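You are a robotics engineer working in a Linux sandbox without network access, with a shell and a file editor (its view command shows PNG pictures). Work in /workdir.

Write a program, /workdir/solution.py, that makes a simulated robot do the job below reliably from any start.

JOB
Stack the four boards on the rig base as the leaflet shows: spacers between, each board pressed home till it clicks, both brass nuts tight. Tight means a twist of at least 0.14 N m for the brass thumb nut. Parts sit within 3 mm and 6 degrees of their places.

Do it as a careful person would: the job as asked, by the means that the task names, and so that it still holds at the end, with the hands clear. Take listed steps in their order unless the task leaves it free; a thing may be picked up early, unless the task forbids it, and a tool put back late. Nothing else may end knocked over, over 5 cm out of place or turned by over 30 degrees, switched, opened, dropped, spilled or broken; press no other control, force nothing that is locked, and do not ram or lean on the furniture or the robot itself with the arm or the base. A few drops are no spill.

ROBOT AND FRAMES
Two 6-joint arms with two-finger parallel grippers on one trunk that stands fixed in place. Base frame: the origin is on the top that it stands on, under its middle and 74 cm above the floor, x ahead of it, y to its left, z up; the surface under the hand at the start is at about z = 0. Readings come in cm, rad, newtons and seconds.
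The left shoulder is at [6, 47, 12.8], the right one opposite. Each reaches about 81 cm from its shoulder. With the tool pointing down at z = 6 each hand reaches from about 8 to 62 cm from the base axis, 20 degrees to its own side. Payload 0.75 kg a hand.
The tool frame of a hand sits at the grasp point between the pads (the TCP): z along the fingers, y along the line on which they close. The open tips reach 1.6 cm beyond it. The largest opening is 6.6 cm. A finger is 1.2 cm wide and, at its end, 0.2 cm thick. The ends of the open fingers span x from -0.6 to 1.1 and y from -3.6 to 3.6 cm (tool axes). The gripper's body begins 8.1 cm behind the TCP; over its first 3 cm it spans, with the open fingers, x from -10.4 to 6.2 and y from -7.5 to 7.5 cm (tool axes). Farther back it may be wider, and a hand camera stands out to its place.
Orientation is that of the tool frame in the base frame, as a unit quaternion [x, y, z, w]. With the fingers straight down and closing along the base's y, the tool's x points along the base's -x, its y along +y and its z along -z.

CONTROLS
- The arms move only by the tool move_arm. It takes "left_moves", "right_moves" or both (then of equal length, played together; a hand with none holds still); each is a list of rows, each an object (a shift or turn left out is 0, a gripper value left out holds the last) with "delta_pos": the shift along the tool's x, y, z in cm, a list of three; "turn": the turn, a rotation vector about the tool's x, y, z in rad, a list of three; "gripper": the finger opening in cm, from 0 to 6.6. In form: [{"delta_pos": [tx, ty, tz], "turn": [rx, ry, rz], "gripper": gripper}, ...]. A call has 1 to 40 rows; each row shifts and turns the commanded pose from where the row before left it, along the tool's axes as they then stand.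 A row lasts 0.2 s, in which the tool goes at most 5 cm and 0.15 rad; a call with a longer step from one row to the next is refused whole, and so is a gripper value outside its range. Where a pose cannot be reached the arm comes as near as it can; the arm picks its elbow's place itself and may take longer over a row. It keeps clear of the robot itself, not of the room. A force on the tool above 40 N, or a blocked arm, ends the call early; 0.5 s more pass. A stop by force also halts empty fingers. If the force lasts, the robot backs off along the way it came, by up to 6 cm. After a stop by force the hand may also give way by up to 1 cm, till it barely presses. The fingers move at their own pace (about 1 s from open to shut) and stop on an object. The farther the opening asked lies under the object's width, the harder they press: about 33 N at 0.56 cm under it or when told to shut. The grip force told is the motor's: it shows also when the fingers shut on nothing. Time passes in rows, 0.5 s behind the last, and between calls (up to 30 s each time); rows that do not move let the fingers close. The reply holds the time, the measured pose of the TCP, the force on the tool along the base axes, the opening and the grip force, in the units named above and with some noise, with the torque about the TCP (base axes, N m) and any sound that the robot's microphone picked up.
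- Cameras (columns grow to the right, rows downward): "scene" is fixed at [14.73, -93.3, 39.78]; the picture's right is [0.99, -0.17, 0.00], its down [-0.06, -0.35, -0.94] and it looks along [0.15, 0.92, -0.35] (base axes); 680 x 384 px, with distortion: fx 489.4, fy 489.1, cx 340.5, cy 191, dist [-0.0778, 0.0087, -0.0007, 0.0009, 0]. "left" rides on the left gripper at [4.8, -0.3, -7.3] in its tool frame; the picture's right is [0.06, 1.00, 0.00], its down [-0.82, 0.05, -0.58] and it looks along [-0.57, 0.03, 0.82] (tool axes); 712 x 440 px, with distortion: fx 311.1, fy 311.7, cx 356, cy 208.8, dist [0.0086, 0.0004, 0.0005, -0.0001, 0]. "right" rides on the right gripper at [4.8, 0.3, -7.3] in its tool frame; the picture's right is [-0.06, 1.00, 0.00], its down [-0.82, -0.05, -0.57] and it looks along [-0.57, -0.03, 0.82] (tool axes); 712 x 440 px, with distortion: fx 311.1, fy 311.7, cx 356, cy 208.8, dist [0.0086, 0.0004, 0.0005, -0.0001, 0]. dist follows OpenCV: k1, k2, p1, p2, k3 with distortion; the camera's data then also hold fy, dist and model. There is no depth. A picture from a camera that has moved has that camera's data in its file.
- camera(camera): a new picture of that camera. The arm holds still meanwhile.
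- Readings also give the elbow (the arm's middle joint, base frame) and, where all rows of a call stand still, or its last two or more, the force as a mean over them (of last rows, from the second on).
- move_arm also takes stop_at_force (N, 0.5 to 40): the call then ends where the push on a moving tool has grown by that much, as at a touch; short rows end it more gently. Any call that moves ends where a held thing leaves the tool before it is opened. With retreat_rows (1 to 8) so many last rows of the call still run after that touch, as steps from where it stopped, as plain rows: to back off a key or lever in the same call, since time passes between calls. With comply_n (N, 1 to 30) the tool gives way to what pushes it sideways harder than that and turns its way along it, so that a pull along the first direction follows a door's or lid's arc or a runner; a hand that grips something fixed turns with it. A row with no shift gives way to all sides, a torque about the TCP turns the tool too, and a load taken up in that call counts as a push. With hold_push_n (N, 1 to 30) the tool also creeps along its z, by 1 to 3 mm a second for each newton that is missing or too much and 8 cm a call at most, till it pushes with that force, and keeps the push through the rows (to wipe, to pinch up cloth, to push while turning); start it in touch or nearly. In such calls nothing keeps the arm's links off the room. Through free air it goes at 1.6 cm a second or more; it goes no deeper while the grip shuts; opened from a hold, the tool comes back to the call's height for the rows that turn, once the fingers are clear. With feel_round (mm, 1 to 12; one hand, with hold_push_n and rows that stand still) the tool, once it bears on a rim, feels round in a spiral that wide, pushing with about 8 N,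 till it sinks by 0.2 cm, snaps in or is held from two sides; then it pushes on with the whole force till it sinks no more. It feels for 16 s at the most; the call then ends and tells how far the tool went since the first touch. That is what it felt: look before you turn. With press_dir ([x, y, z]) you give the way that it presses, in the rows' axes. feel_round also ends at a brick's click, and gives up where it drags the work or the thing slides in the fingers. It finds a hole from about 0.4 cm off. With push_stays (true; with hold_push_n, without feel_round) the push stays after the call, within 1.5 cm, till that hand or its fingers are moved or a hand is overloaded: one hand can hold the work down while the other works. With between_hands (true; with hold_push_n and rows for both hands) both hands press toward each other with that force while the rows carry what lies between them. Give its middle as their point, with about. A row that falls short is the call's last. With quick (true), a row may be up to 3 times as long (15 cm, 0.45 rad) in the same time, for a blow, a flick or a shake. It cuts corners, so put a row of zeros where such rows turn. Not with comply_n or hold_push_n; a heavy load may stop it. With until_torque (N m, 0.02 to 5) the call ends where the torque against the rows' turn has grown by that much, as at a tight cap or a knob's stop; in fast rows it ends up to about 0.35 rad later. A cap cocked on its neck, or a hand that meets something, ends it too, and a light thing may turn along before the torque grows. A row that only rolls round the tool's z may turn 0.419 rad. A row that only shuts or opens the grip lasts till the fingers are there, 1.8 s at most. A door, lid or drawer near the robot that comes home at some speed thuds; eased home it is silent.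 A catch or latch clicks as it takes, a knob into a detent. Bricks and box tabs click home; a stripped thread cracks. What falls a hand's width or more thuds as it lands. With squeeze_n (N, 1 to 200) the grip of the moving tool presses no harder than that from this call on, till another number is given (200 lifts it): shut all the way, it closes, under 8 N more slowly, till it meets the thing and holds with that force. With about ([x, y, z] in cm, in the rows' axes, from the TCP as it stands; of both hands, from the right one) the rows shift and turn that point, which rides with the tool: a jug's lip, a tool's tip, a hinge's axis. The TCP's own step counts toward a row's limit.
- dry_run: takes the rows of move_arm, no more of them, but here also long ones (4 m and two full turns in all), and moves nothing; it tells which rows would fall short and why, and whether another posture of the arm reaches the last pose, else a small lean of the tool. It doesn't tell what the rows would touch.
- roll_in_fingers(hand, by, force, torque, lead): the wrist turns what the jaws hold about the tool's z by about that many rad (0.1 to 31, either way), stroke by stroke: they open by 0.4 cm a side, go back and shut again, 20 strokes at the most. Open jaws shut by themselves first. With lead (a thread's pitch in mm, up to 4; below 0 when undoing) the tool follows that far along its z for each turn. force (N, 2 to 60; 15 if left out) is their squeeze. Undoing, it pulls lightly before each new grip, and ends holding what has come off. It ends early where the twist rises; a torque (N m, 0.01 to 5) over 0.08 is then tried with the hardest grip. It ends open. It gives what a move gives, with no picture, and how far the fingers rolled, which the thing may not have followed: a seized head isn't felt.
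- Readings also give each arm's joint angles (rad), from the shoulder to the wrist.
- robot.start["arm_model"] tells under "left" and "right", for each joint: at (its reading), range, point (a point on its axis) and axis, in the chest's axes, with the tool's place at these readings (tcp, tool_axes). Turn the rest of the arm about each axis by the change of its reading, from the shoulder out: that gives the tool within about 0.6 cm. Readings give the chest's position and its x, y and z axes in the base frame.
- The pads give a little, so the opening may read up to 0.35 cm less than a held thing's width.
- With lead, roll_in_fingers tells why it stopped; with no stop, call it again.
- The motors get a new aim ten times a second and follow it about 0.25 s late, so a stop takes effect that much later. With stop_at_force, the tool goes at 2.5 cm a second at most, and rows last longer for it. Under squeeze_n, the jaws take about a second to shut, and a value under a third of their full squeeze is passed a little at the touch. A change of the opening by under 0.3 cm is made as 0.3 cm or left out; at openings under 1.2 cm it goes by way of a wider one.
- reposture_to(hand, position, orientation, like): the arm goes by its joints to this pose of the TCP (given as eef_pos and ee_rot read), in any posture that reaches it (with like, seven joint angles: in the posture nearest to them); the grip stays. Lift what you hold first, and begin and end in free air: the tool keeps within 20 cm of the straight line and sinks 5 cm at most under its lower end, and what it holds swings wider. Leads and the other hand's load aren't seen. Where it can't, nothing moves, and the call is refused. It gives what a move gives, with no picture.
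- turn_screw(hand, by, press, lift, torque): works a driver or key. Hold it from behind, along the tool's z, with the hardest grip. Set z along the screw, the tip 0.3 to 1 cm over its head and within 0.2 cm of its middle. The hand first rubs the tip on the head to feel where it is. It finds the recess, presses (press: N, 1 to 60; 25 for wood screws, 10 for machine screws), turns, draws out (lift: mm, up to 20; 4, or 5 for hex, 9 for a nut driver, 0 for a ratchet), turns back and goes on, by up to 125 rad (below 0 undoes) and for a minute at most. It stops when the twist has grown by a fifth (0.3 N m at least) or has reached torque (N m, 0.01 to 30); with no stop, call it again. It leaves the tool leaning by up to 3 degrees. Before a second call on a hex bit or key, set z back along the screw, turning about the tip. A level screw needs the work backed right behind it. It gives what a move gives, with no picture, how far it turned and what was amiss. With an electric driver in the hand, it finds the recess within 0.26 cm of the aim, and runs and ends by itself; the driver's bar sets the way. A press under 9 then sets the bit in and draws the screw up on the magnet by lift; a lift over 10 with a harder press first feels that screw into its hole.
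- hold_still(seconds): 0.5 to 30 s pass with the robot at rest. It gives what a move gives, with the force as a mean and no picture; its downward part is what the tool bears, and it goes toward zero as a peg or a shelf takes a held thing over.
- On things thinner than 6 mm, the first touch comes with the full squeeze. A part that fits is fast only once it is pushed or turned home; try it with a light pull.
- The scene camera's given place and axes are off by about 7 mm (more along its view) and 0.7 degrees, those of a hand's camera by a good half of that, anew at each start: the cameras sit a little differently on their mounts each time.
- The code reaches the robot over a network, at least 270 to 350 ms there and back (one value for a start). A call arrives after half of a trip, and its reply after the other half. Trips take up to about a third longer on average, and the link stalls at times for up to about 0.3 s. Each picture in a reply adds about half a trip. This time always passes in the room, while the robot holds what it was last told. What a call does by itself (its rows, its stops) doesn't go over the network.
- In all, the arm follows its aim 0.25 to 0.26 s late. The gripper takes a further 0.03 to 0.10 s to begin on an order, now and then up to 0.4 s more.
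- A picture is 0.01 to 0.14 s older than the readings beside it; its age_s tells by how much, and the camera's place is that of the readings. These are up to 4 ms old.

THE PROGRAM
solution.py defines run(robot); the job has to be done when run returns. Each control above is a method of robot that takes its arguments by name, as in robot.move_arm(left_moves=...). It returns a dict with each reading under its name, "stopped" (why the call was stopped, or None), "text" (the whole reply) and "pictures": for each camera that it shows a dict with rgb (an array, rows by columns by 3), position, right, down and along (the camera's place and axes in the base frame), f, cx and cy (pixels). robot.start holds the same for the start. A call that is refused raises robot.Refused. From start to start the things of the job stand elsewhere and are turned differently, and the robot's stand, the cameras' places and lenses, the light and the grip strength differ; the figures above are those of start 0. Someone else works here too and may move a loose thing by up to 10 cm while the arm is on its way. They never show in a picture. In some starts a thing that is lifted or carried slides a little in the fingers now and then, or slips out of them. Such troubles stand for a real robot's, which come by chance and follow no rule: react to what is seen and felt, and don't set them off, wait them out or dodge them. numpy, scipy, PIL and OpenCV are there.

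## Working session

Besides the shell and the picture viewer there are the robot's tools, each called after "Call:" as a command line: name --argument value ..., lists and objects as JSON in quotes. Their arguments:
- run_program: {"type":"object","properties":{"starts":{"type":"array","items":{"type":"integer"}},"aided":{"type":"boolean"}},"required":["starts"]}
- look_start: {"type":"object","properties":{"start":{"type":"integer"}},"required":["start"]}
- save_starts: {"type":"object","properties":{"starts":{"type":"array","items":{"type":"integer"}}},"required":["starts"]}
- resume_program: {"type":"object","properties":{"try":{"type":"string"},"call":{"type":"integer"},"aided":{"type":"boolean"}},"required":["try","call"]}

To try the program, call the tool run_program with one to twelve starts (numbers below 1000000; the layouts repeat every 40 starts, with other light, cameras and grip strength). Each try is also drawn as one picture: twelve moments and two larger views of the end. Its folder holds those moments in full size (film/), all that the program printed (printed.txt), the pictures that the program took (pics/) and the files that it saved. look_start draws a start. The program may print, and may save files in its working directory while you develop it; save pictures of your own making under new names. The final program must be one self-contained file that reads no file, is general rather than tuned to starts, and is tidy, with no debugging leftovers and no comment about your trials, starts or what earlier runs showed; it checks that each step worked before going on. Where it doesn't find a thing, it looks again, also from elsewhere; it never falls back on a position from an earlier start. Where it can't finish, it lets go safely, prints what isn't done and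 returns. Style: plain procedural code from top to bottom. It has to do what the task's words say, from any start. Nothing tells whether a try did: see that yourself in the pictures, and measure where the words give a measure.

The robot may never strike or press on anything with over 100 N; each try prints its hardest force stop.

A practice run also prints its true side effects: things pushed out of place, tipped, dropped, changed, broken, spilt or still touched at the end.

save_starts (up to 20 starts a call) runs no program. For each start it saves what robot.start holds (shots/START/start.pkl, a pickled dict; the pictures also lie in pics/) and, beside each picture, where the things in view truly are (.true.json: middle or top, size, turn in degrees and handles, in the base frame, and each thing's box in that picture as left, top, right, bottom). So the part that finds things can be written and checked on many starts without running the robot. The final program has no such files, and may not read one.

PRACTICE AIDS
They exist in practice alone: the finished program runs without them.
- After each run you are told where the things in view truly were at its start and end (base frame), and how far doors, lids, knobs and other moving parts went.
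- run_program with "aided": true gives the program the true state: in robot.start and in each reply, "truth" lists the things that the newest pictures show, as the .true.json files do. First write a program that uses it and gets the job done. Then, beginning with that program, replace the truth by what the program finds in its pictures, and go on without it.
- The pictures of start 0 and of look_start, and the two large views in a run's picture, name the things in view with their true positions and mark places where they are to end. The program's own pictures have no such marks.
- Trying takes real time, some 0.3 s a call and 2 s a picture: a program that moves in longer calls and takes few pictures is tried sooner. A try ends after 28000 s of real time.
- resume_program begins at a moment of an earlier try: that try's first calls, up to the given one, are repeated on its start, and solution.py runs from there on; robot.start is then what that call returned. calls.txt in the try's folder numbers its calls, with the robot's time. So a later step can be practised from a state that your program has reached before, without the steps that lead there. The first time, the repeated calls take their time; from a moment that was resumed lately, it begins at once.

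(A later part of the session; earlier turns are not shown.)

```bash
cd /workdir && sed -n 420,900p solution.py
```

```text
def travel(robot, goals, pace=4.0, opening=None):
    """Go through these true poses, to within some millimetres. Tells whether it got there."""
    path, q, lag = [S["read"]], S["q"], trail()
    for goal in goals:
        before, q = q, joints_for(goal)
        if q is None:
            raise Failed("a place is out of reach")
        lag = np.clip(lag + q - before, -FRICTION, FRICTION)
        aim = nudge(inverse(correction(link_data(q), S["numbers"])) @ goal, jacobian(q) @ (lag - trail()))
        path += sweep(path[-1], aim, pace)
    rows = rows_along(path) + [{}]
    if opening is not None:
        rows[0]["gripper"] = opening
    for first in range(0, len(rows), 40):
        reply = move(robot, rows[first:first + 40])
        if reply["stopped"] or "out of reach" in reply["text"]:
            return False
    S["aim"] = S["q"] + lag
    return True


def fly(robot, goal, opening=None):
    """Go to a true pose by way of a height at which the hand and its load clear the rods."""
    for _ in range(3):
        way = [within_reach(lifted(T, SAFE - T[2, 3])) for T in (tool(), goal) if T[2, 3] < SAFE - 0.5]
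        if travel(robot, way + [goal], opening=opening):
            return
        if tool()[2, 3] > SAFE - 0.5:  # from the middle of its reach the arm has a better way
            creep(robot, pose([26, -26, SAFE + 2], tool()[:3, :3]), 2.5)
    raise Failed("the arm was stopped on its way")


def creep(robot, goal, pace=1.5, **options):
    """A short, straight move to a true pose, with allowance for the friction in each joint that turns about."""
    before, slopes = S["q"], jacobian(S["q"])
    ahead = link_data(before + np.clip(np.linalg.solve(slopes, gap(goal, tool())), -0.4, 0.4))
    step = gap(inverse(correction(ahead, S["numbers"])) @ goal, S["read"])
    change = np.linalg.solve(slopes, step)
    lag = np.where(np.abs(change) > 0.0006, np.sign(change) * FRICTION, trail())
    step = step + slopes @ (lag - trail())
    count = int(max(np.linalg.norm(step[:3]) / pace, np.linalg.norm(step[3:]) / 0.08)) + 1
    reply = move(robot, rows_along([nudge(S["read"], step * k / count) for k in range(count + 1)]) + [{}], **options)
    if not reply["stopped"]:
        S["aim"] = lag + np.where((S["q"] - before) * np.sign(change) > 0.002, S["q"], before + change)
    return reply


def settle(robot, goal, within, tries=8):
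    """Creep to a true pose till the hand is about that near to it sideways."""
    for k in range(tries):
        miss = gap(goal, tool())
        if np.hypot(*miss[:2]) < within + 0.015 * k and abs(miss[2]) < 0.2:
            return
        creep(robot, goal)


def rise(robot, height):
    """Lift the hand straight up, and see that it has got there."""
    goal = lifted(tool(), height)
    for _ in range(4):
        creep(robot, goal, 2.0)
        if tool()[2, 3] > goal[2, 3] - 0.7:
            return
    raise Failed("the hand could not be lifted")


def press_down(robot, force, rows=3, **options):
    """Sink straight down till the hand pushes with this force."""
    return move(robot, [{}] * rows, hold_push_n=force, press_dir=(-S["read"][2, :3]).tolist(), **options)


def set_fingers(robot, opening):
    S["load"] = None
    return move(robot, [{"gripper": opening}])


def park_left_arm(robot):
    for _ in range(3):
        here = read_pose(S["reply"], "left")
        if here[1, 3] > 33:
            return
        aside = gap(hand([28, 42, max(here[2, 3], 23)]), here)
        note(robot.move_arm(left_moves=rows_along([nudge(here, aside * t) for t in np.linspace(0, 1, 22)])))
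    raise Failed("the left arm could not be moved aside")


# ---------------------------------------------------------------- looking

def true_camera(view, numbers):
    return correction(view["links"], numbers) @ view["given"] @ inverse(S["mount"]) @ nudge(S["mount"], numbers[6:12])


def clear_of_fingers(view, margin):
    clear = np.zeros(view["rgb"].shape[:2], np.uint8)
    clear[4:-4, 4:-4] = 1
    for s in (-1, 1):
        corners = project(view, nudge(S["mount"], S["numbers"][6:12]), (FINGER + view["opening"] / 2 * Y) * [1, s, 1])
        hull = cv2.convexHull(np.vstack([corners, [view["cx"] + s * 1500, 1500]]).astype(np.int32))
        cv2.fillConvexPoly(clear, hull, 0)
        cv2.polylines(clear, [hull], True, 0, 2 * margin)
    return clear


def given_camera(picture):
    u, _, vt = np.linalg.svd(np.stack([picture["right"], picture["down"], picture["along"]], 1))
    return pose(picture["position"], u @ vt)


def look(robot):
    reply = robot.camera(camera="right")
    S["clicks"] += "snap" in reply.get("heard", "")
    view = dict(reply["pictures"]["right"])
    view.update(rgb=view["rgb"].astype(np.float32), given=given_camera(view), links=S["links"], opening=S["opening"])
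    view["camera"] = true_camera(view, S["numbers"])
    view["tool"] = correction(S["links"], S["numbers"]) @ view["given"] @ inverse(S["mount"])
    view["clear"] = clear_of_fingers(view, 5 if S["calibrated"] else 22)
    return view


def top_view(view, height, scale, centre=None, half=30.0):
    """The picture as seen from straight above on the plane at this height, with scale px to the cm.
    Gives it (rows along x, columns along y), where it is valid, and the x and y of its first pixel."""
    camera = view["camera"]
    centre = camera[:2, 3] + 0.35 * half * camera[:2, 2] if centre is None else np.array(centre[:2])
    steps = np.arange(-half, half, 1 / scale)
    grid = np.stack(np.meshgrid(centre[0] + steps, centre[1] + steps, [height], indexing="ij"), -1)[:, :, 0]
    pixels, rays = project(view, camera, grid), grid - camera[:3, 3]
    steep = -rays[..., 2] > 0.62 * np.linalg.norm(rays, axis=-1)
    valid = is_clear(view, pixels) & steep & (rays @ camera[:3, 2] > 1)
    return sample(view["rgb"], pixels), valid, centre - half


def peaks(score, count, spacing):
    tops = np.argwhere((score >= cv2.dilate(score, np.ones((spacing, spacing)))) & (score > 0))
    return tops[np.argsort(-score[tuple(tops.T)])[:count]]


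def inside(x, y, half):
    return (np.abs(x) <= half[0]) & (np.abs(y) <= half[1])


def base_pattern(x, y):
    """Where the bare rig is bright (1) and dark (-1): the pale frame round the black board."""
    return inside(x, y, np.add(RIG_HALF, 1)) - 2 * inside(x, y, RIG_HALF)


def board_pattern(x, y):
    """Where any of the boards is bright (1) and dark (-1): its bare ends and corners, and its two headers."""
    headers = inside(x - 2.5, y, (0.3, 2.7)) | inside(x + 2.5, y, (0.3, 1.4))
    return 1 * (inside(x, y, BOARD_HALF) & (np.abs(y) > np.where(x < -2, 1.6, 3))) - headers


def seek_pattern(view, pattern, height, count):
    """The likeliest places (x, y, yaw) of a pattern that lies at this height."""
    scale, yaws, scores = 4, np.radians(np.arange(-180, 180, 7.5)), []
    image, valid, corner = top_view(view, height, scale)
    both = np.dstack([np.log(12 + image.max(2)) * valid, valid]).astype(np.float32)
    x, y = np.mgrid[-8 * scale:8 * scale + 1, -8 * scale:8 * scale + 1] / scale
    for yaw in yaws:
        signs = pattern(x * np.cos(yaw) + y * np.sin(yaw), y * np.cos(yaw) - x * np.sin(yaw))
        bright, dark = (cv2.filter2D(both, -1, mask / mask.sum(), borderType=cv2.BORDER_CONSTANT)
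                        for mask in (signs == 1, signs == -1))
        contrast = bright[..., 0] / (bright[..., 1] + 1e-3) - dark[..., 0] / (dark[..., 1] + 1e-3)
        scores.append(contrast * np.clip(2 * np.minimum(bright[..., 1], dark[..., 1]) - 0.7, 0, 1))
    return [(*(corner + top / scale), yaws[np.argmax([score[tuple(top)] for score in scores])])
            for top in peaks(np.max(scores, 0), count, 2 * scale + 1)]


# ---------------------------------------------------------------- the rig and the calibration

def stack_top():
    return RIG_TOP + S["level"] * LEVEL


def looking_at(place, height, yaw, lean=0.0, ahead=0.38):
    """The hand pose at this height whose camera sees the place at an angle ahead of the fingers' direction."""
    T = hand([0, 0, height], yaw, lean)
    eye, ray = carry(T, S["mount"][:3, 3] + S["numbers"][6:9]), T[:3, :3] @ [-np.sin(ahead), 0, np.cos(ahead)]
    T[:2, 3] = (place - eye - ray * (place[2] - eye[2]) / ray[2])[:2]
    return T


def look_down_on(robot, place):
    """A picture from above of a place on the table and its surroundings, as steep as the arm's reach allows."""
    bearing = polar(pose(place))[0]
    for height, lean, ahead in [(24, 0, 0.2), (20, 0, 0.2), (18, -0.2, 0.3), (20, 0.1, 0.3),
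                                (17, 0.2, 0.3), (15, 0.35, 0.3), (15, 0.5, 0.35)]:
        goal = looking_at(place, height, bearing, lean, ahead)
        if reachable(goal):
            break
    fly(robot, within_reach(goal), OPEN)
    return look(robot)


def guess_rig(view):
    """Rough poses of the rig, by its top board if it has one. The bare rig has its front toward the robot."""
    if S["level"]:
        return [flat(*found) for found in seek_pattern(view, board_pattern, stack_top() + 0.6, 2)]
    return [flat(x, y, wrap(2 * yaw) / 2) for x, y, yaw in seek_pattern(view, base_pattern, RIG_TOP, 4)]


def find_rig(view):
    """The bare rig, without help from the calibration."""
    slack, reaches = [1, 1, 1.5, 0.05, 0.05, 0.1], (10, 7, 5, 3, 2, 2)
    fits = [fit_outline(view, view["camera"], rig_outline(), guess @ flat(0, 0, turn), slack, reaches)
            for guess in guess_rig(view) for turn in (-0.06, 0.06)]
    return max((fit for fit in fits if fit[1] > 0.6 and fit[2] > 90), key=lambda fit: fit[2], default=None)


def add_sighting(view, fit):
    """Add a fit of the rig to the calibration, which is chosen so that all pictures show the rig in one place."""
    lever = np.eye(6)
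    lever[:3, 3:] = -np.cross(np.eye(3), fit[0][:3, 3] - view["camera"][:3, 3])
    spread = np.linalg.inv(fit[3].T @ fit[3] + 1e-3 * np.eye(6))
    spread += lever @ np.diag([0.02 ** 2] * 3 + [0.0008 ** 2] * 3) @ lever.T
    spread += np.diag(np.square([0, 0, 0.02, 0.005, 0.005, 0]))
    S["sightings"].append((view, inverse(view["camera"]) @ fit[0], np.linalg.cholesky(np.linalg.inv(spread)).T))

    def misses(unknowns):
        numbers, rig = unknowns[:18], flat(*unknowns[18:])
        rows = [weight @ gap(true_camera(shot, numbers) @ seen, rig) for shot, seen, weight in S["sightings"]]
        return np.concatenate([numbers / NUMBER_SPREAD] + rows)

    start = np.r_[S["numbers"], S["rig"][:2, 3], yaw_of(S["rig"])]
    best = least_squares(misses, start, loss="soft_l1", x_scale=np.r_[NUMBER_SPREAD, 0.3, 0.3, 0.02], max_nfev=15).x
    S["numbers"], S["rig"] = best[:18], flat(*best[18:])


def calibrate(robot):
    """Find the rig, then look at it from all sides and fit the joints' offsets and the camera's place."""
    for x, y in product((33, 42, 24), (-20, -8, -32, 4)):
        fly(robot, within_reach(looking_at(np.array([x, y, 0.0]), 24, 0, ahead=0.3)), OPEN)
        view = look(robot)
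        fit = find_rig(view)
        if fit:
            break
    else:
        raise Failed("the rig base was not found")
    S["rig"], views = flat(*fit[0][:2, 3], yaw_of(fit[0])), [view]
    add_sighting(view, fit)
    for height, yaw, lean in RIG_VIEWS:
        goal = looking_at(carry(S["rig"], RIG_TOP * Z), height, yaw, lean)
        if joints_for(goal) is None:
            continue
        fly(robot, goal)
        view = look(robot)
        views.append(view)
        fit = fit_outline(view, view["camera"], rig_outline(), S["rig"],
                          [0.7, 0.7, 0.7, 0.04, 0.04, 0.05], (12, 8, 5, 3, 2, 2))
        fit = fit if fit[1] > 0.6 and fit[2] > 60 else find_rig(view)
        if fit:
            add_sighting(view, fit)
    if len(S["sightings"]) < 6:
        raise Failed("the rig base was not seen well enough")
    S["calibrated"] = True
    for view in views:
        view["camera"] = true_camera(view, S["numbers"])
        view["clear"] = clear_of_fingers(view, 5)
    return views


def begin(robot):
    start = robot.start
    S.clear()
    S.update(numbers=np.zeros(18), sightings=[], calibrated=False, parts=[], missed=[], level=0, load=None, clicks=0)
    S["arm"] = start["arm_model"]["right"]
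    S["chest"] = pose(np.round(start["chest position"], 1), np.array(start["chest axes"]).T)
    S["shoulder"] = carry(S["chest"], S["arm"]["point"][1])
    note(start)
    S["aim"], S["mount"] = S["q"], inverse(S["read"]) @ given_camera(start["pictures"]["right"])


# ---------------------------------------------------------------- finding the loose parts

def round_about(image, radius):
    """The image as seen from each pixel in eight directions, radius px away."""
    shifts = [np.float32([[1, 0, radius * np.cos(a)], [0, 1, radius * np.sin(a)]]) for a in np.arange(8) * np.pi / 4]
    return np.stack([cv2.warpAffine(image, shift, image.shape[1::-1], borderMode=cv2.BORDER_REPLICATE)
                     for shift in shifts])


def seek_holes(view, height, centre=None, half=26.0):
    """The x and y of the darkest small holes at this height, and how dark each is against its rim."""
    scale = 10
    image, valid, corner = top_view(view, height, scale, centre, half)
    image = cv2.GaussianBlur(np.log(image[..., :2].mean(2) + 12), (0, 0), 1.0)
    depth = np.sort(round_about(image, 0.44 * scale), 0)[:3].mean(0) - image
    tops = peaks(depth * cv2.erode(valid.astype(np.uint8), np.ones((11, 11))) - 0.08, 70, scale + 1)
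    return corner + tops / scale, depth[tuple(tops.T)]


def colours_at(view, points):
    pixels = project(view, view["camera"], points)
    return sample(view["rgb"], pixels)[0][is_clear(view, pixels)[0]]


def seek_round(view, kind):
    """Spacers or nuts that stand on the table, by their bore and their pale or golden face: (pose, score) of each."""
    size, found = ROUND[kind], []
    for (x, y), depth in zip(*seek_holes(view, size["high"])):
        face, beyond = (np.log(12 + colours_at(view, circle([x, y, size["high"]], size["r"] + d, GREY, 12)[:, :3]))
                        for d in (-0.17, 0.2))
        if min(len(face), len(beyond)) < 12:
            continue
        golden, paler = np.median(face[:, 0] - face[:, 2]), np.sort((face - beyond)[:, 2])
        if kind == "spacer":
            rim = 2 * paler[5] * (golden < 0.55)
        else:
            rim = np.sort(np.linalg.norm(face - beyond, axis=1))[3] * (golden > 0.6 or paler[3] > 0.15)
        if rim > 0.08:
            place, share, _, _ = fit_outline(view, view["camera"], round_outline(kind), flat(x, y, 0),
                                             [0.2, 0.2, 0, 0, 0, 0], (3, 2, 1.5))
            score = share * np.sqrt(min(depth, 4 * rim) * min(depth, rim))
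            if share > (0.45 if kind == "spacer" else 0.65) and score > 0.27 and not on_rig(place):
                found.append((place, score))
    return found


def find_round(view, kind, near):
    """From close by, the pose of a spacer or nut that stands within 2 cm of near, or None."""
    holes = seek_holes(view, near[2, 3] + ROUND[kind]["high"], near[:3, 3], 2.0)[0]
    fits = [fit_contour(view, kind, flat(x, y, 0, near[2, 3]), [0.3, 0.3, 0.05, 0, 0, 0])
            for x, y in [near[:2, 3], *holes[:4]]]
    place, share, count, _ = max(fits, key=lambda fit: fit[2])
    return flat(*place[:2, 3], 0, near[2, 3]) if share > 0.55 and count > 20 else None


def colour_names(view, points):
    return ["white" if rgb.min() > 0.55 * rgb.max() else ["red", "green", "blue"][rgb.argmax()]
            for rgb in colours_at(view, points) if rgb.max() > 35 and np.ptp(rgb) + rgb.max() > 75]


def colour_of(view, board):
    """The colour of a board at this pose, or None if its face there is not of one colour."""
    names = colour_names(view, carry(board, [[x, y, 0] for x in (-1.6, 0.3, 2.4) for y in (-4.6, -3.4, 3.4, 4.6)]))
    return next((name for name in ORDER if names.count(name) >= 7), None)


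def seek_boards(view):
    """The pose of each board that lies on the table, by its colour: found by its two holes or where it was before."""
    holes, fits = seek_holes(view, BOARD_LYING)[0], []
    guesses = [(part["place"], (12, 8)) for part in S["parts"] if part["kind"] in ORDER]
    for a, b in np.argwhere(np.abs(np.linalg.norm(holes[:, None] - holes, axis=2) - 2 * HOLE_Y) < 0.25):
        dx, dy = holes[b] - holes[a]
        guesses.append((flat(*(holes[a] + holes[b]) / 2, np.arctan2(-dx, dy), BOARD_LYING) @ pose(-HOLE_X * X), ()))
    for guess, reaches in guesses:
        colour = colour_of(view, guess)
        if colour in ORDER[S["level"]:] and not on_rig(guess):
            place, share, count, _ = fit_outline(view, view["camera"], board_outline(colour), guess,
                                                 [0.2, 0.2, 0.15, 0.01, 0.01, 0.03], (*reaches, 5, 3, 2, 2))
            if share > 0.75 and count > 70:
                fits.append((count, colour, flat(*place[:2, 3], yaw_of(place), BOARD_LYING)))
    return {colour: place for _, colour, place in sorted(fits, key=lambda fit: fit[0])}


def on_rig(place):
    return (np.abs(carry(inverse(S["rig"]), place[:3, 3])[:2]) < PLATE_HALF).all()


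def enter(kind, place, score=1.0):
    """Put a loose part on the list, in the stead of what was listed for it before."""
    S["parts"] = [part for part in S["parts"] if part["kind"] != kind or kind in ROUND and apart(part, place) > 0.5]
    S["parts"].append(dict(kind=kind, place=place, score=score))
    return S["parts"][-1]


def note_parts(view):
    """List what this picture shows on the table, but for the holes of larger parts that look like smaller ones."""
    for colour, place in seek_boards(view).items():
        enter(colour, place)
    for kind in ROUND:
        for place, score in seek_round(view, kind):
            enter(kind, place, score)
    covers = [part for part in S["parts"] if part["kind"] != "spacer"]
    S["parts"] = [part for part in S["parts"] if part["kind"] in ORDER or
                  all(apart(cover, part["place"]) > 0 for cover in covers if cover["kind"] != part["kind"])]


def apart(part, place):
    """How far a place lies outside a part's footprint."""
    x, y, _ = np.abs(carry(inverse(part["place"]), place[:3, 3]))
    if part["kind"] in ROUND:
        return np.hypot(x, y) - ROUND[part["kind"]]["r"]
    half = PLATE_HALF if part["kind"] == "rig" else BOARD_HALF
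    return max(x - half[0], y - half[1])


def fit_fallen(view, kind, spot):
    """The pose of the middle of a spacer or nut that lies at this spot, and the share of its contour that fits."""
    size, fits = ROUND[kind], []
    middle = pose((size["high"] + size["hem"]) / 2 * Z)
    for tilt, heading, shift in product(size["tilts"], np.arange(16) * np.pi / 8, (0, 0.4, 0.8)):
        height = 0.93 * size["r"] * np.sin(tilt) + (size["high"] - size["hem"]) / 2 * np.cos(tilt)
        place = spot @ flat(0, 0, heading, height) @ pose(shift * size["r"] * X, rot(tilt * Y)) @ inverse(middle)
        for _ in range(2):
            place, share, _, _ = fit_contour(view, kind, place, [0.3, 0.3, 0, 0, 0, 0.2])
        fits.append((place @ middle, share))
    return max(fits, key=lambda fit: fit[1])


def seek_fallen(view, kind):
    """Spacers or nuts that lie on their side or askew on the bare table: (pose of its middle, score) of each."""
    radius, scale, found = ROUND[kind]["r"], 6, []
    image, valid, corner = top_view(view, radius, scale, half=22)
    image = cv2.GaussianBlur(np.log(image + 12), (0, 0), 0.35 * radius * scale)
    contrast = np.sort((image - round_about(image, (radius + 0.75) * scale)) @ ROUND_MIX[kind], 0)[:3].mean(0)
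    unlike_table = np.linalg.norm(image - np.median(image[valid], 0), axis=2)
    contrast *= np.sort(round_about(unlike_table, (radius + 1.2) * scale), 0)[5] < 0.7
    contrast *= cv2.erode(valid.astype(np.uint8), np.ones((2 * scale + 1,) * 2))
    for top in peaks(contrast - 0.08, 30, 2 * scale + 1):
        spot = flat(*(corner + top / scale), 0)
        if len(found) < 4 and not on_rig(spot) and all(apart(part, spot) > 0.4 for part in S["parts"]):
            place, share = fit_fallen(view, kind, spot)
            found.append((place, share * min(1, contrast[tuple(top)] / 0.2)))
    return [fit for fit in found if fit[1] > 0.4]


def known(kind):
    return [part for part in S["parts"] if part["kind"] == kind]


def survey(robot):
    """Look over the table till all the parts are known."""
    for place in TABLE:
        if len(known("spacer")) >= 2 * len(ORDER) and len(known("nut")) >= 2 and all(map(known, ORDER)):
            return
        note_parts(look_down_on(robot, place))


# ---------------------------------------------------------------- picking up

def grip_of(kind):
    """Where a part is taken: a point in the tool's frame, the same in the part's, and the fingers' opening."""
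    if kind == "spacer":
        return np.array([0.45, 0, 0.95]), 1.0 * Z, 2.5
    if kind == "nut":
        return np.array([0.4, 0, 0.9]), 1.25 * Z, 3.8
    return np.array([0.4, 0, 0.7]), -0.08 * Z, OPEN


def across(board, near):
    """Of the two yaws at which the fingers close across a board, the one nearer to near."""
    return min(yaw_of(board) + np.array([1, -1]) * np.pi / 2, key=lambda yaw: abs(wrap(yaw - near)))


def grasp_pose(part, yaw, lean):
    in_tool, in_part, _ = grip_of(part["kind"])
    return hand(carry(part["place"], in_part), yaw, lean) @ pose(-in_tool)


def close_look(part, yaw, lean):
    """The hand pose from which a part is measured just before it is taken."""
    height, ahead = (7.0, 0.25) if part["kind"] in ROUND else (8.5, 0.46)
    return looking_at(carry(part["place"], grip_of(part["kind"])[1]), height, yaw, lean, ahead)


def finger_room(part, yaw):
    """How far the open fingertips stay from the part's neighbours."""
    others = [other for other in S["parts"] if other is not part] + [dict(kind="rig", place=S["rig"])]
    reach = grip_of(part["kind"])[2] / 2
    spots = [flat(*part["place"][:2, 3], yaw) @ pose([x, s * (reach + y), 0])
             for s, x, y in product((-1, 1), (-0.8, 0.8), (0, 0.9))]
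    return min(apart(other, spot) for other in others for spot in spots)


def hand_room(T, opening):
    """How far the fingers, the gripper's body and its camera stay from the stack and its rods."""
    finger = np.concatenate([np.linspace(FINGER[0], [x, 3.6, -5.5], 5) for x in (-2.9, 0, 2.3)]) + opening / 2 * Y
    body = [[x, y, -8.1] for x in (-2.9, 2.4) for y in (0, 2.5, 5, 7.5)]
    body += [[6.2, 1, -6.8], [4, 1, -6.8], [-7, 2.5, -10], [-10.4, 2.5, -10]]
    points = carry(inverse(S["rig"]) @ T, np.concatenate([np.vstack([finger, body]) * [1, s, 1] for s in (-1, 1)]))
    top = ROD_TOP + (1.2 if S["level"] == len(ORDER) else 0)
    return (np.abs(points) - [*RIG_HALF, top]).max(1).min()


def choose_grasp(part):
    """The hand's yaw and lean for a part: upright if it can reach, and clear of the neighbours and the stack."""
    (bearing, distance, _, _), opening = polar(part["place"]), grip_of(part["kind"])[2]
    if part["kind"] in ROUND:
        yaws = bearing + np.arange(-2.6, 2.61, 0.2)
    else:
```

```bash
cd /workdir && sed -n 900,1376p solution.py
```

```text
    else:
        yaws = yaw_of(part["place"]) + np.array([1, -1]) * np.pi / 2
    options = []
    for yaw in yaws:
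        crowding = 8 * max(0, 0.7 - finger_room(part, yaw)) + (0.2 if distance > 17 else 6) * abs(wrap(yaw - bearing))
        for lean in np.arange(-0.5, 0.71, 0.1):
            room = min(hand_room(T(part, yaw, lean), opening) for T in (grasp_pose, close_look))
            options.append((crowding + 4 * max(0, 1.2 - room) + 6 * abs(lean), yaw, lean))
    for _, yaw, lean in sorted(options):
        grasp = grasp_pose(part, yaw, lean)
        poses = [grasp, lifted(grasp, 2.5)]
        if part["kind"] in ORDER:
            held = inverse(grasp) @ part["place"]
            poses += [hand_for(held, 0, height) for height in (ROD_TOP + 2.6, seat_of(part["kind"]))]
        if all(map(reachable, poses)):
            return yaw, lean
    raise Failed(f"the {part['kind']} lies out of reach")


def way_to_stand(kind, place, opening):
    """The hand's poses to take a fallen spacer or nut, leant one way, and to set it down, leant the other way."""
    heading, tilt = np.arctan2(place[1, 2], place[0, 2]), np.arccos(place[2, 2])
    grip = pose([-0.42, 0, -1.2 if kind == "spacer" else -0.8])
    standing = [*place[:2, 3], (ROUND[kind]["high"] + ROUND[kind]["hem"]) / 2 + 0.2]
    ways = [(heading, 1), (heading + np.pi, -1)] + [(heading, -1), (heading + np.pi, 1)] * (kind == "spacer")
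    for lean, turn, (yaw, way) in product((min(tilt / 2, 0.6), 0.25), (0, 1, -1, 2, -2, 3), ways):
        poses = (hand(place[:3, 3], yaw, -way * lean) @ grip,
                 hand(standing, yaw + turn, way * min(tilt - lean, 0.68)) @ grip)
        if all(hand_room(T, opening) > 0.5 and reachable(T) and reachable(lifted(T, 3)) for T in poses):
            return poses
    return None


def stand_up(robot, kind, spot):
    """Set the spacer or nut that lies at this spot on its end again."""
    opening = grip_of(kind)[2] + 0.5
    for _ in range(4):
        view = look_down_on(robot, spot)
        note_parts(view)
        fallen = [] if known(kind) else seek_fallen(view, kind)
        near = [(place, score) for place, score in fallen if score > 0.52 and np.linalg.norm(place[:3, 3] - spot) < 4]
        poses = near and way_to_stand(kind, max(near, key=lambda fit: fit[1])[0], opening)
        if not poses:
            return
        grasp, upright = poses
        fly(robot, lifted(grasp, 3), opening)
        if grasp_at(robot, grasp, kind):
            travel(robot, [lifted(grasp, 2.5), lifted(upright, 2.5)], 2.0)
            settle(robot, lifted(upright, 0.8), 0.3, 3)
            creep(robot, upright)
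        set_fingers(robot, opening)
        rise(robot, 3)
        spot = grasp[:3, 3]


def from_boards(part):
    """How far a part is from the nearest loose board; the nearest go first, to make room for the fingers."""
    return min([apart(board, part["place"]) for board in S["parts"] if board["kind"] in ORDER], default=0)


def next_part(robot, kind):
    """The part of this kind to take next. If none is known, seek it: first where parts went missing."""
    fallen, last = [], (S["missed"] or TABLE[:1])[-1]
    everywhere = sorted(TABLE, key=lambda place: np.linalg.norm(place - last))
    for places, least in ((S["missed"][::-1], 0.75), (everywhere, 0.4)):
        for place in places:
            if not known(kind):
                view = look_down_on(robot, place)
                note_parts(view)
                fallen += seek_fallen(view, kind) if kind in ROUND and not known(kind) else []
        for place, score in sorted(fallen, key=lambda fit: -fit[1])[:5]:
            if score > least and not known(kind):
                stand_up(robot, kind, place[:3, 3])
    if not known(kind):
        raise Failed(f"no {kind} was found")
    return min(known(kind), key=lambda part: (part["score"] < 0.4, from_boards(part)))


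def forget(part):
    S["parts"] = [other for other in S["parts"] if other is not part]


def grasp_at(robot, grasp, kind):
    """From just above, come down to this pose and shut the fingers. Tells whether they hold a part of this kind."""
    above = lifted(grasp, 1.6 if kind in ROUND else 2.2)
    travel(robot, [lifted(above, 0.3)])
    settle(robot, above, 0.1)
    creep(robot, grasp, 0.8, stop_at_force=25)
    settle(robot, grasp, 0.15, 1)
    set_fingers(robot, 0)
    return holds(kind)


def seek_again(robot, place):
    """Look from above at a place where a part went missing or may have been upset."""
    S["missed"].append(place[:3, 3] * [1, 1, 0])
    note_parts(look_down_on(robot, S["missed"][-1]))


def pick(robot, kind):
    """Take a part of this kind from the table. Gives its pose in the tool's frame."""
    opening = grip_of(kind)[2]
    for _ in range(8):
        part = next_part(robot, kind)
        yaw, lean = choose_grasp(part)
        fly(robot, within_reach(close_look(part, yaw, lean)), opening)
        view = look(robot)
        place = find_round(view, kind, part["place"]) if kind in ROUND else seek_boards(view).get(kind)
        forget(part)
        if place is not None and apart(part, place) < 0.6:
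            part = enter(kind, place)
            if finger_room(part, yaw) < min(0.3, finger_room(part, choose_grasp(part)[0]) - 0.2):
                continue
            forget(part)
            if kind in ORDER:
                yaw = across(place, yaw)
            if grasp_at(robot, grasp_pose(part, yaw, lean), kind):
                S["load"], S["taken"] = kind, (part, tool())
                held = inverse(tool()) @ (flat(*place[:2, 3], yaw) if kind in ROUND else place)
                held[1, 3] = 0
                rise(robot, 2.5)
                return held
            set_fingers(robot, opening)
            rise(robot, 2.5)
        seek_again(robot, part["place"])
    raise Failed(f"the {kind} could not be picked up")


def put_back(robot):
    """Set the load down where it was taken."""
    part, grasp = S["taken"]
    fly(robot, lifted(grasp, 3))
    creep(robot, lifted(grasp, 0.1), 0.8, stop_at_force=20)
    set_fingers(robot, grip_of(part["kind"])[2])
    rise(robot, 3)
    S["parts"].append(part)


# ---------------------------------------------------------------- the rig and the load, seen together

def hide(view, corners):
    cv2.fillConvexPoly(view["clear"], cv2.convexHull(project(view, view["camera"], corners).astype(np.int32)), 0)


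def box(half, low, high):
    return np.array([[x * half[0], y * half[1], z] for x in (-1, 1) for y in (-1, 1) for z in (low, high)])


def refit_rig(view, guess, held):
    """Fits of the rig near a guess, by those of its edges that neither the stack nor the load hides."""
    view = dict(view, clear=view["clear"].copy())
    if S["level"]:
        hide(view, carry(guess, box(np.add(BOARD_HALF, 0.1), RIG_TOP + LEVEL - 0.3, stack_top() + 0.5)))
    if S["load"]:
        size = ROUND.get(S["load"])
        hull = box([size["r"]] * 2, 0, size["high"]) if size else box(np.add(BOARD_HALF, 0.15), -1.2, HEADER_HIGH)
        hide(view, carry(view["tool"] @ held, hull))
    fits = [fit_outline(view, view["camera"], rig_outline(plate), guess, [0.5, 0.5, 0.1, 0, 0, 0.06], reaches)
            for plate in (True, False) for reaches in ((4, 3, 2, 2), (14, 9, 6, 4, 3, 2, 2))]
    return [fit for fit in fits if fit[1] > 0.6 and fit[2] > 35 or fit[1] > 0.8 and fit[2] > 20]


def track_rig(view, held=None, guesses=()):
    """Fit the rig anew, for it is light and shifts. Tells whether it was seen."""
    fits = [fit for guess in [S["rig"], *guesses] for fit in refit_rig(view, guess, held)]
    if fits:
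        place = max(fits, key=lambda fit: fit[2])[0]
        S["rig"] = flat(*place[:2, 3], yaw_of(place))
    return bool(fits)


def locate_rig(robot):
    """With an empty hand, find the rig again, also if it has been moved: by its dark base or its top board."""
    for shift in [(0, 0, 0), (-5, 8, 0), (-5, -8, 0), (5, 8, 0), (5, -8, 0)]:
        view = look_down_on(robot, carry(S["rig"], stack_top() * Z) + shift)
        if track_rig(view, None, guess_rig(view)):
            return
    raise Failed("the rig base was not found again")


def held_outline(kind, eye):
    """The edges of a spacer or nut that show between the fingers to a camera at eye."""
    size = ROUND[kind]
    rim, hem = (circle(z * Z, size["r"], np.zeros(3), 48) for z in (size["high"], size["hem"]))
    facing = rim[:, 6:8] @ eye[:2] / np.linalg.norm(eye[:2])
    bore = circle(size["high"] * Z, size["bore"], np.zeros(3), 12)
    return np.vstack([rim[np.abs(facing) > 0.55], hem[facing > 0.55], bore[:12 * (kind == "nut")]])


def track_load(view, held):
    """Fit the held part anew, for it may slide. Gives its pose in the tool's frame, and whether it was seen."""
    camera, kind = inverse(view["tool"]) @ view["camera"], S["load"]
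    if kind in ORDER:
        guesses = [nudge(held, np.r_[0, 0, sink, 0, tilt, 0])
                   for sink in (0, 0.6, 1.3, -0.6) for tilt in (0, -0.13, 0.13, -0.26, 0.26)]
        fits = [fit_outline(view, camera, board_outline(kind), guess, [0.5, 0.1, 0.3, 0.04, 0.1, 0.04], reaches)
                for guess in guesses for reaches in ((4, 3, 2, 2), (12, 8, 5, 3, 2, 2))]
    else:
        outline, slack = held_outline(kind, carry(inverse(held), camera[:3, 3])), [0.3, 0.1, 0.05, 0.01, 0.03, 0]
        fits = [fit_outline(view, camera, outline, pose(shift * X) @ held, slack, (4, 3, 2, 2))
                for shift in np.arange(-0.6, 0.61, 0.15)]
    place, share, _, _ = max(fits, key=lambda fit: fit[2])
    return (place, True) if share > 0.45 else (held, False)


# ---------------------------------------------------------------- onto the rods

def rod_place(rod, height):
    return S["rig"] @ flat(HOLE_X, rod * HOLE_Y, 0, height)


def hand_for(held, rod, height):
    """The hand pose that puts its load on a rod (0: on both), with the load's underside at this height."""
    place = rod_place(rod, height) if rod else lifted(S["rig"], height + BOARD_THICK)
    return place @ inverse(held)


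def depth_of(held):
    """How far the load's underside is below the rods' tips."""
    return ROD_TOP - (tool() @ held)[2, 3] + (BOARD_THICK if S["load"] in ORDER else 0)


def offset_of(held, rod):
    """The level shift from where a rod (0: both) is taken to be to where the load is."""
    return gap(tool() @ held, hand_for(held, rod, ROD_TOP) @ held)[:3] * [1, 1, 0]


def hover(robot, held, rod):
    """Carry the load to above its rod (0: both), and measure load and rig on the way. Gives the load's pose in the
    tool's frame, and whether all looks well: both were seen, and a round part has not slid down the fingers."""
    if not rod:  # a board hides the rig below it
        aside = carry(S["rig"], [-18, 0, 21])
        yaw = max(polar(hand_for(held, rod, ROD_TOP))[3], polar(pose(aside))[0] - 2.7)
        fly(robot, within_reach(hand(aside, yaw) @ pose(3 * X)))
        view, before = look(robot), S["rig"]
        held, _ = track_load(view, held)
        if held[2, 3] > SLID_OUT:
            return held, False
        rig_seen = track_rig(view, held)
        if np.hypot(*gap(S["rig"], before)[:2]) < 0.2:  # it has not moved, and a look from above is the finer one
            S["rig"] = before
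    fly(robot, hand_for(held, rod, ROD_TOP + (1.5 if rod else 2.6)))
    view = look(robot)
    now, seen = track_load(view, held)
    if rod:
        return now, track_rig(view, now) and seen and now[0, 3] < held[0, 3] + 0.2
    return now, rig_seen and seen


def feel_for_rod(robot):
    """Feel round with a load that bears on a rod's tip, till it sinks."""
    reply = press_down(robot, 5, feel_round=3)
    for _ in range(3):
        if not reply["stopped"]:  # only a stop brings the command back from the search to where the hand is
            reply = move(robot, rows_along([S["read"], lifted(S["read"], -0.4)]), stop_at_force=0.5)


def thread(robot, held, rod):
    """Slip the load over the tip of a rod (0: of both), by feel if need be. Tells whether it went on."""
    bearing = polar(S["rig"])[0]
    short = flat(-0.06 * np.cos(bearing), -0.06 * np.sin(bearing), 0)  # the arm yields outward at a touch
    creep(robot, short @ hand_for(held, rod, ROD_TOP + 0.8))
    settle(robot, short @ hand_for(held, rod, ROD_TOP + 0.35), 0.05)
    creep(robot, short @ hand_for(held, rod, ROD_TOP - 0.6), 0.3)
    if 0.1 < depth_of(held) < 0.28 and np.linalg.norm(offset_of(held, rod)) < 0.3:
        creep(robot, lifted(tool(), -0.4), 0.3)
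    if depth_of(held) < 0.28:
        feel_for_rod(robot)
    if depth_of(held) < 0.28:
        return False
    if rod and np.linalg.norm(offset_of(held, rod)) < min(depth_of(held), 0.55):
        return True
    view, dragged = look(robot), pose(offset_of(held, rod)) @ S["rig"]
    now, _ = track_load(view, held)
    if rod:  # the load is beside its rod, or else it has dragged the rig along
        return track_rig(view, now, [dragged]) and np.linalg.norm(offset_of(now, rod)) < 0.35 and depth_of(now) > 0.15
    if abs(gap(now, held)[4]) > 0.06 or depth_of(now) < 0.15:  # a board that only one rod has entered tilts
        return False
    if np.linalg.norm(offset_of(held, rod)) > 0.3:
        S["rig"] = dragged
    return True


def deliver(robot, kind, rod, wary):
    """Fetch a part, thread it on its rod (0: on both), lower it and let go; or else put it back and tell False."""
    held = pick(robot, kind)
    if rod and joints_for(hand_for(held, rod, ROD_TOP + 2)) is None:
        held = held @ flat(0, 0, np.pi)
    held, well = hover(robot, held, rod)
    if (rod or held[2, 3] <= SLID_OUT) and (well or not wary) and thread(robot, held, rod):
        creep(robot, hand_for(held, rod, seat_of(kind) + {"nut": 0, "spacer": 0.1}.get(kind, 0.4)))
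        if depth_of(held) > ROD_TOP - seat_of(kind) - 1.1:
            return True
    put_back(robot)
    locate_rig(robot)
    return False


def seat_of(kind):
    """The height at which the underside of the next part of this kind comes to rest."""
    return THREAD_TOP if kind == "nut" else stack_top() + (kind in ORDER) * ROUND["spacer"]["high"]


def is_in_place(robot, kind, rod):
    """Whether a part of this kind is seen on its rod (0: on both), from one side or another."""
    yaw = polar(tool())[3]
    for yaw in (yaw, wrap(yaw + 0.7), wrap(yaw - 0.7)):
        place = rod_place(rod, seat_of(kind)) if rod else lifted(S["rig"], seat_of(kind) + BOARD_THICK + 0.15)
        fly(robot, within_reach(looking_at(place[:3, 3] + Z, SAFE, yaw, 0, 0.28)))
        view = look(robot)
        if kind == "spacer":
            track_rig(view)
            face = circle(rod_place(rod, seat_of(kind) + ROUND[kind]["high"])[:3, 3], 0.43, GREY, 12)[:, :3]
            seen = colour_names(view, face).count("white") >= 7
        elif kind == "nut":
            seen = find_round(view, kind, place) is not None
        else:
            fit = fit_outline(view, view["camera"], board_outline(kind), place,
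                              [0.3, 0.3, 0.3, 0.03, 0.03, 0.05], (10, 7, 5, 3, 2, 2))
            seen = fit[1] > 0.6 and fit[2] > 25
        if seen:
            return True
    return False


def put_on(robot, kind, rod):
    """Get a part of this kind onto its rod (0: onto both), and see that it is there."""
    wary = True
    for _ in range(6):
        try:
            if not deliver(robot, kind, rod, wary):
                wary = False
                continue
        except Lost:
            print(f"The {kind} {RODS[rod]} left the fingers.")
        let_go = tool()
        set_fingers(robot, min(grip_of(kind)[2], ROUND[kind]["r"] * 2 + 1) if rod else OPEN)
        rise(robot, max(ROD_TOP + 2.5 - let_go[2, 3], 2) if on_rig(let_go) else 2)
        for _ in range(2):
            if on_rig(let_go) and is_in_place(robot, kind, rod):
                return
            locate_rig(robot)
        seek_again(robot, let_go)
    raise Failed(f"the {kind} did not go onto its rod")


def press_home(robot, colour):
    """Press the top board down with the fingertips, harder step by step till it clicks."""
    yaw = across(S["rig"], polar(tool())[3])
    for place in (colour, "headers", colour, "headers"):
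        x, opening = PRESS_AT[place]
        height = stack_top() + (1.5 if place == "headers" else 0.9)
        spot = hand(carry(S["rig"], [x, 0, height]), yaw) @ pose([-0.4, 0, -TIP])
        set_fingers(robot, opening)
        fly(robot, lifted(spot, 1))
        settle(robot, spot, 0.08, 4)
        for force in range(15, 31, 3):
            if not S["clicks"]:
                press_down(robot, force, 8)
        rise(robot, 3)
        if S["clicks"]:
            return
        locate_rig(robot)
    raise Failed(f"the {colour} board did not click")


# ---------------------------------------------------------------- the nuts

def roll_rows(angle, step):
    """Rows that roll the wrist to this angle, slowly at first."""
    rest = angle - S["q"][5]
    sizes = np.minimum(0.3 * np.arange(1, int(abs(rest) / step) + 4), 1)
    return [{"turn": [0, 0, rest * size / sizes.sum()]} for size in sizes]


def turn_nut(robot, torques, doubt):
    """One stroke of the wrist, pressing down lest the rig turn along. It goes inch by inch till so many steps in a
    row (doubt) have shown the nut to run free, then fast till the twist rises, then inch by inch again.
    Gives "free", "snug" or "tight"."""
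    free, state = 0, "snug" if doubt > 2 else "free"
    while S["q"][5] < SWING + 0.1 and holds("nut"):
        reply = move(robot, [{"turn": [0, 0, 0.04]}] + [{}] * 3, hold_push_n=NUT_PUSH)
        torques.append(reply["right_ft_torque"][2])
        twists = torques - np.median(torques[:10])
        if (twists > TIGHT).sum() + 3 * (twists > 2 * TIGHT).sum() >= 7:
            return "tight"
        if twists[-1] > TIGHT:
            state, doubt = "snug", doubt and 12
        free = free + 1 if twists[-1] < SNUG else 0
        if not doubt and free == 4:  # the fingers have slid off the nut's flats
            break
        if doubt and free >= doubt:
            if not move(robot, roll_rows(SWING, 0.16), until_torque=SNUG, hold_push_n=NUT_PUSH)["stopped"]:
                return "free"
            free, doubt, state = 0, 0, "snug"
    return state


def over(nut, height):
    """The hand pose at this height above a nut, at the wrist's present yaw."""
    return hand(nut[:3, 3] + height * Z, polar(tool())[3]) @ pose(-0.1 * X)


def tighten(robot, rod):
    """Screw the nut down stroke by stroke. For each the hand rolls back above the nut and centres on it anew."""
    nut, torques, state = rod_place(rod, THREAD_TOP - 0.1), [], "free"
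    set_fingers(robot, 3.8)
    for _ in range(20):
        move(robot, roll_rows(-SWING, 0.4))
        S["aim"][5] = S["q"][5] - FRICTION[5]
        settle(robot, over(nut, NUT_GRIP + 1.8), 0.2, 4)
        seen = find_round(look(robot), "nut", nut)
        nut = nut if seen is None else seen
        settle(robot, over(nut, NUT_GRIP), 0.15, 4)
        unstrained = nudge(S["read"], -jacobian(S["q"]) @ trail())  # so that the arm does not pull at the rig
        move(robot, [dict(rows_along([S["read"], unstrained])[0], gripper=0)] + [{}] * 4)
        gripped = holds("nut")
        if gripped:
            state = turn_nut(robot, torques, 12 if state == "snug" else 2)
            nut[2, 3] = max(nut[2, 3] - 0.06, THREAD_TOP - 0.45)
        move(robot, [{"delta_pos": [0, 0, -0.6 * gripped]}, {"gripper": 3.8}])
        S["aim"] = S["q"].copy()
        rise(robot, 2)
        if state == "tight":
            twist = sorted(torques)[-2] - np.median(torques[:10])
            print(f"The nut {RODS[rod]} is tightened with a twist of {twist:.2f} N m.")
            return
        if not gripped:
            locate_rig(robot)
            nut = rod_place(rod, nut[2, 3])
            fly(robot, hand(nut[:3, 3] + 5 * Z), 3.8)
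    raise Failed("a nut did not get tight")


# ---------------------------------------------------------------- the job

def build(robot, steps):
    """Do the steps in their order, and strike each off the list once it is done."""
    park_left_arm(robot)
    for view in calibrate(robot):
        note_parts(view)
    survey(robot)
    while steps:
        kind, rod = steps[0]
        S["clicks"] = 0
        put_on(robot, kind, rod)
        if kind in ORDER:
            S["level"] += 1
            press_home(robot, kind)
        elif kind == "nut":
            tighten(robot, rod)
        steps.pop(0)


def withdraw(robot):
    """Set down whatever the hand still holds, and take the hand away from the work."""
    if S["load"]:
        put_back(robot)
    if holds("nut"):
        set_fingers(robot, 3.8)
    fly(robot, hand([26, -36, 25]))
    set_fingers(robot, OPEN)


def run(robot):
    begin(robot)
    steps = [step for colour in ORDER for step in (("spacer", -1), ("spacer", 1), (colour, 0))]
    steps += [("nut", -1), ("nut", 1)]
    try:
        build(robot, steps)
        print("The four boards are stacked and clicked home, and both nuts are tight.")
    except (Failed, robot.Refused, np.linalg.LinAlgError) as trouble:
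        print(f"Stopped, because {trouble}. Not done:", ", ".join(f"{kind} {RODS[rod]}" for kind, rod in steps))
    try:
        withdraw(robot)
    except (Failed, Lost, robot.Refused) as trouble:
        print("The hand could not be taken clear:", trouble)
```

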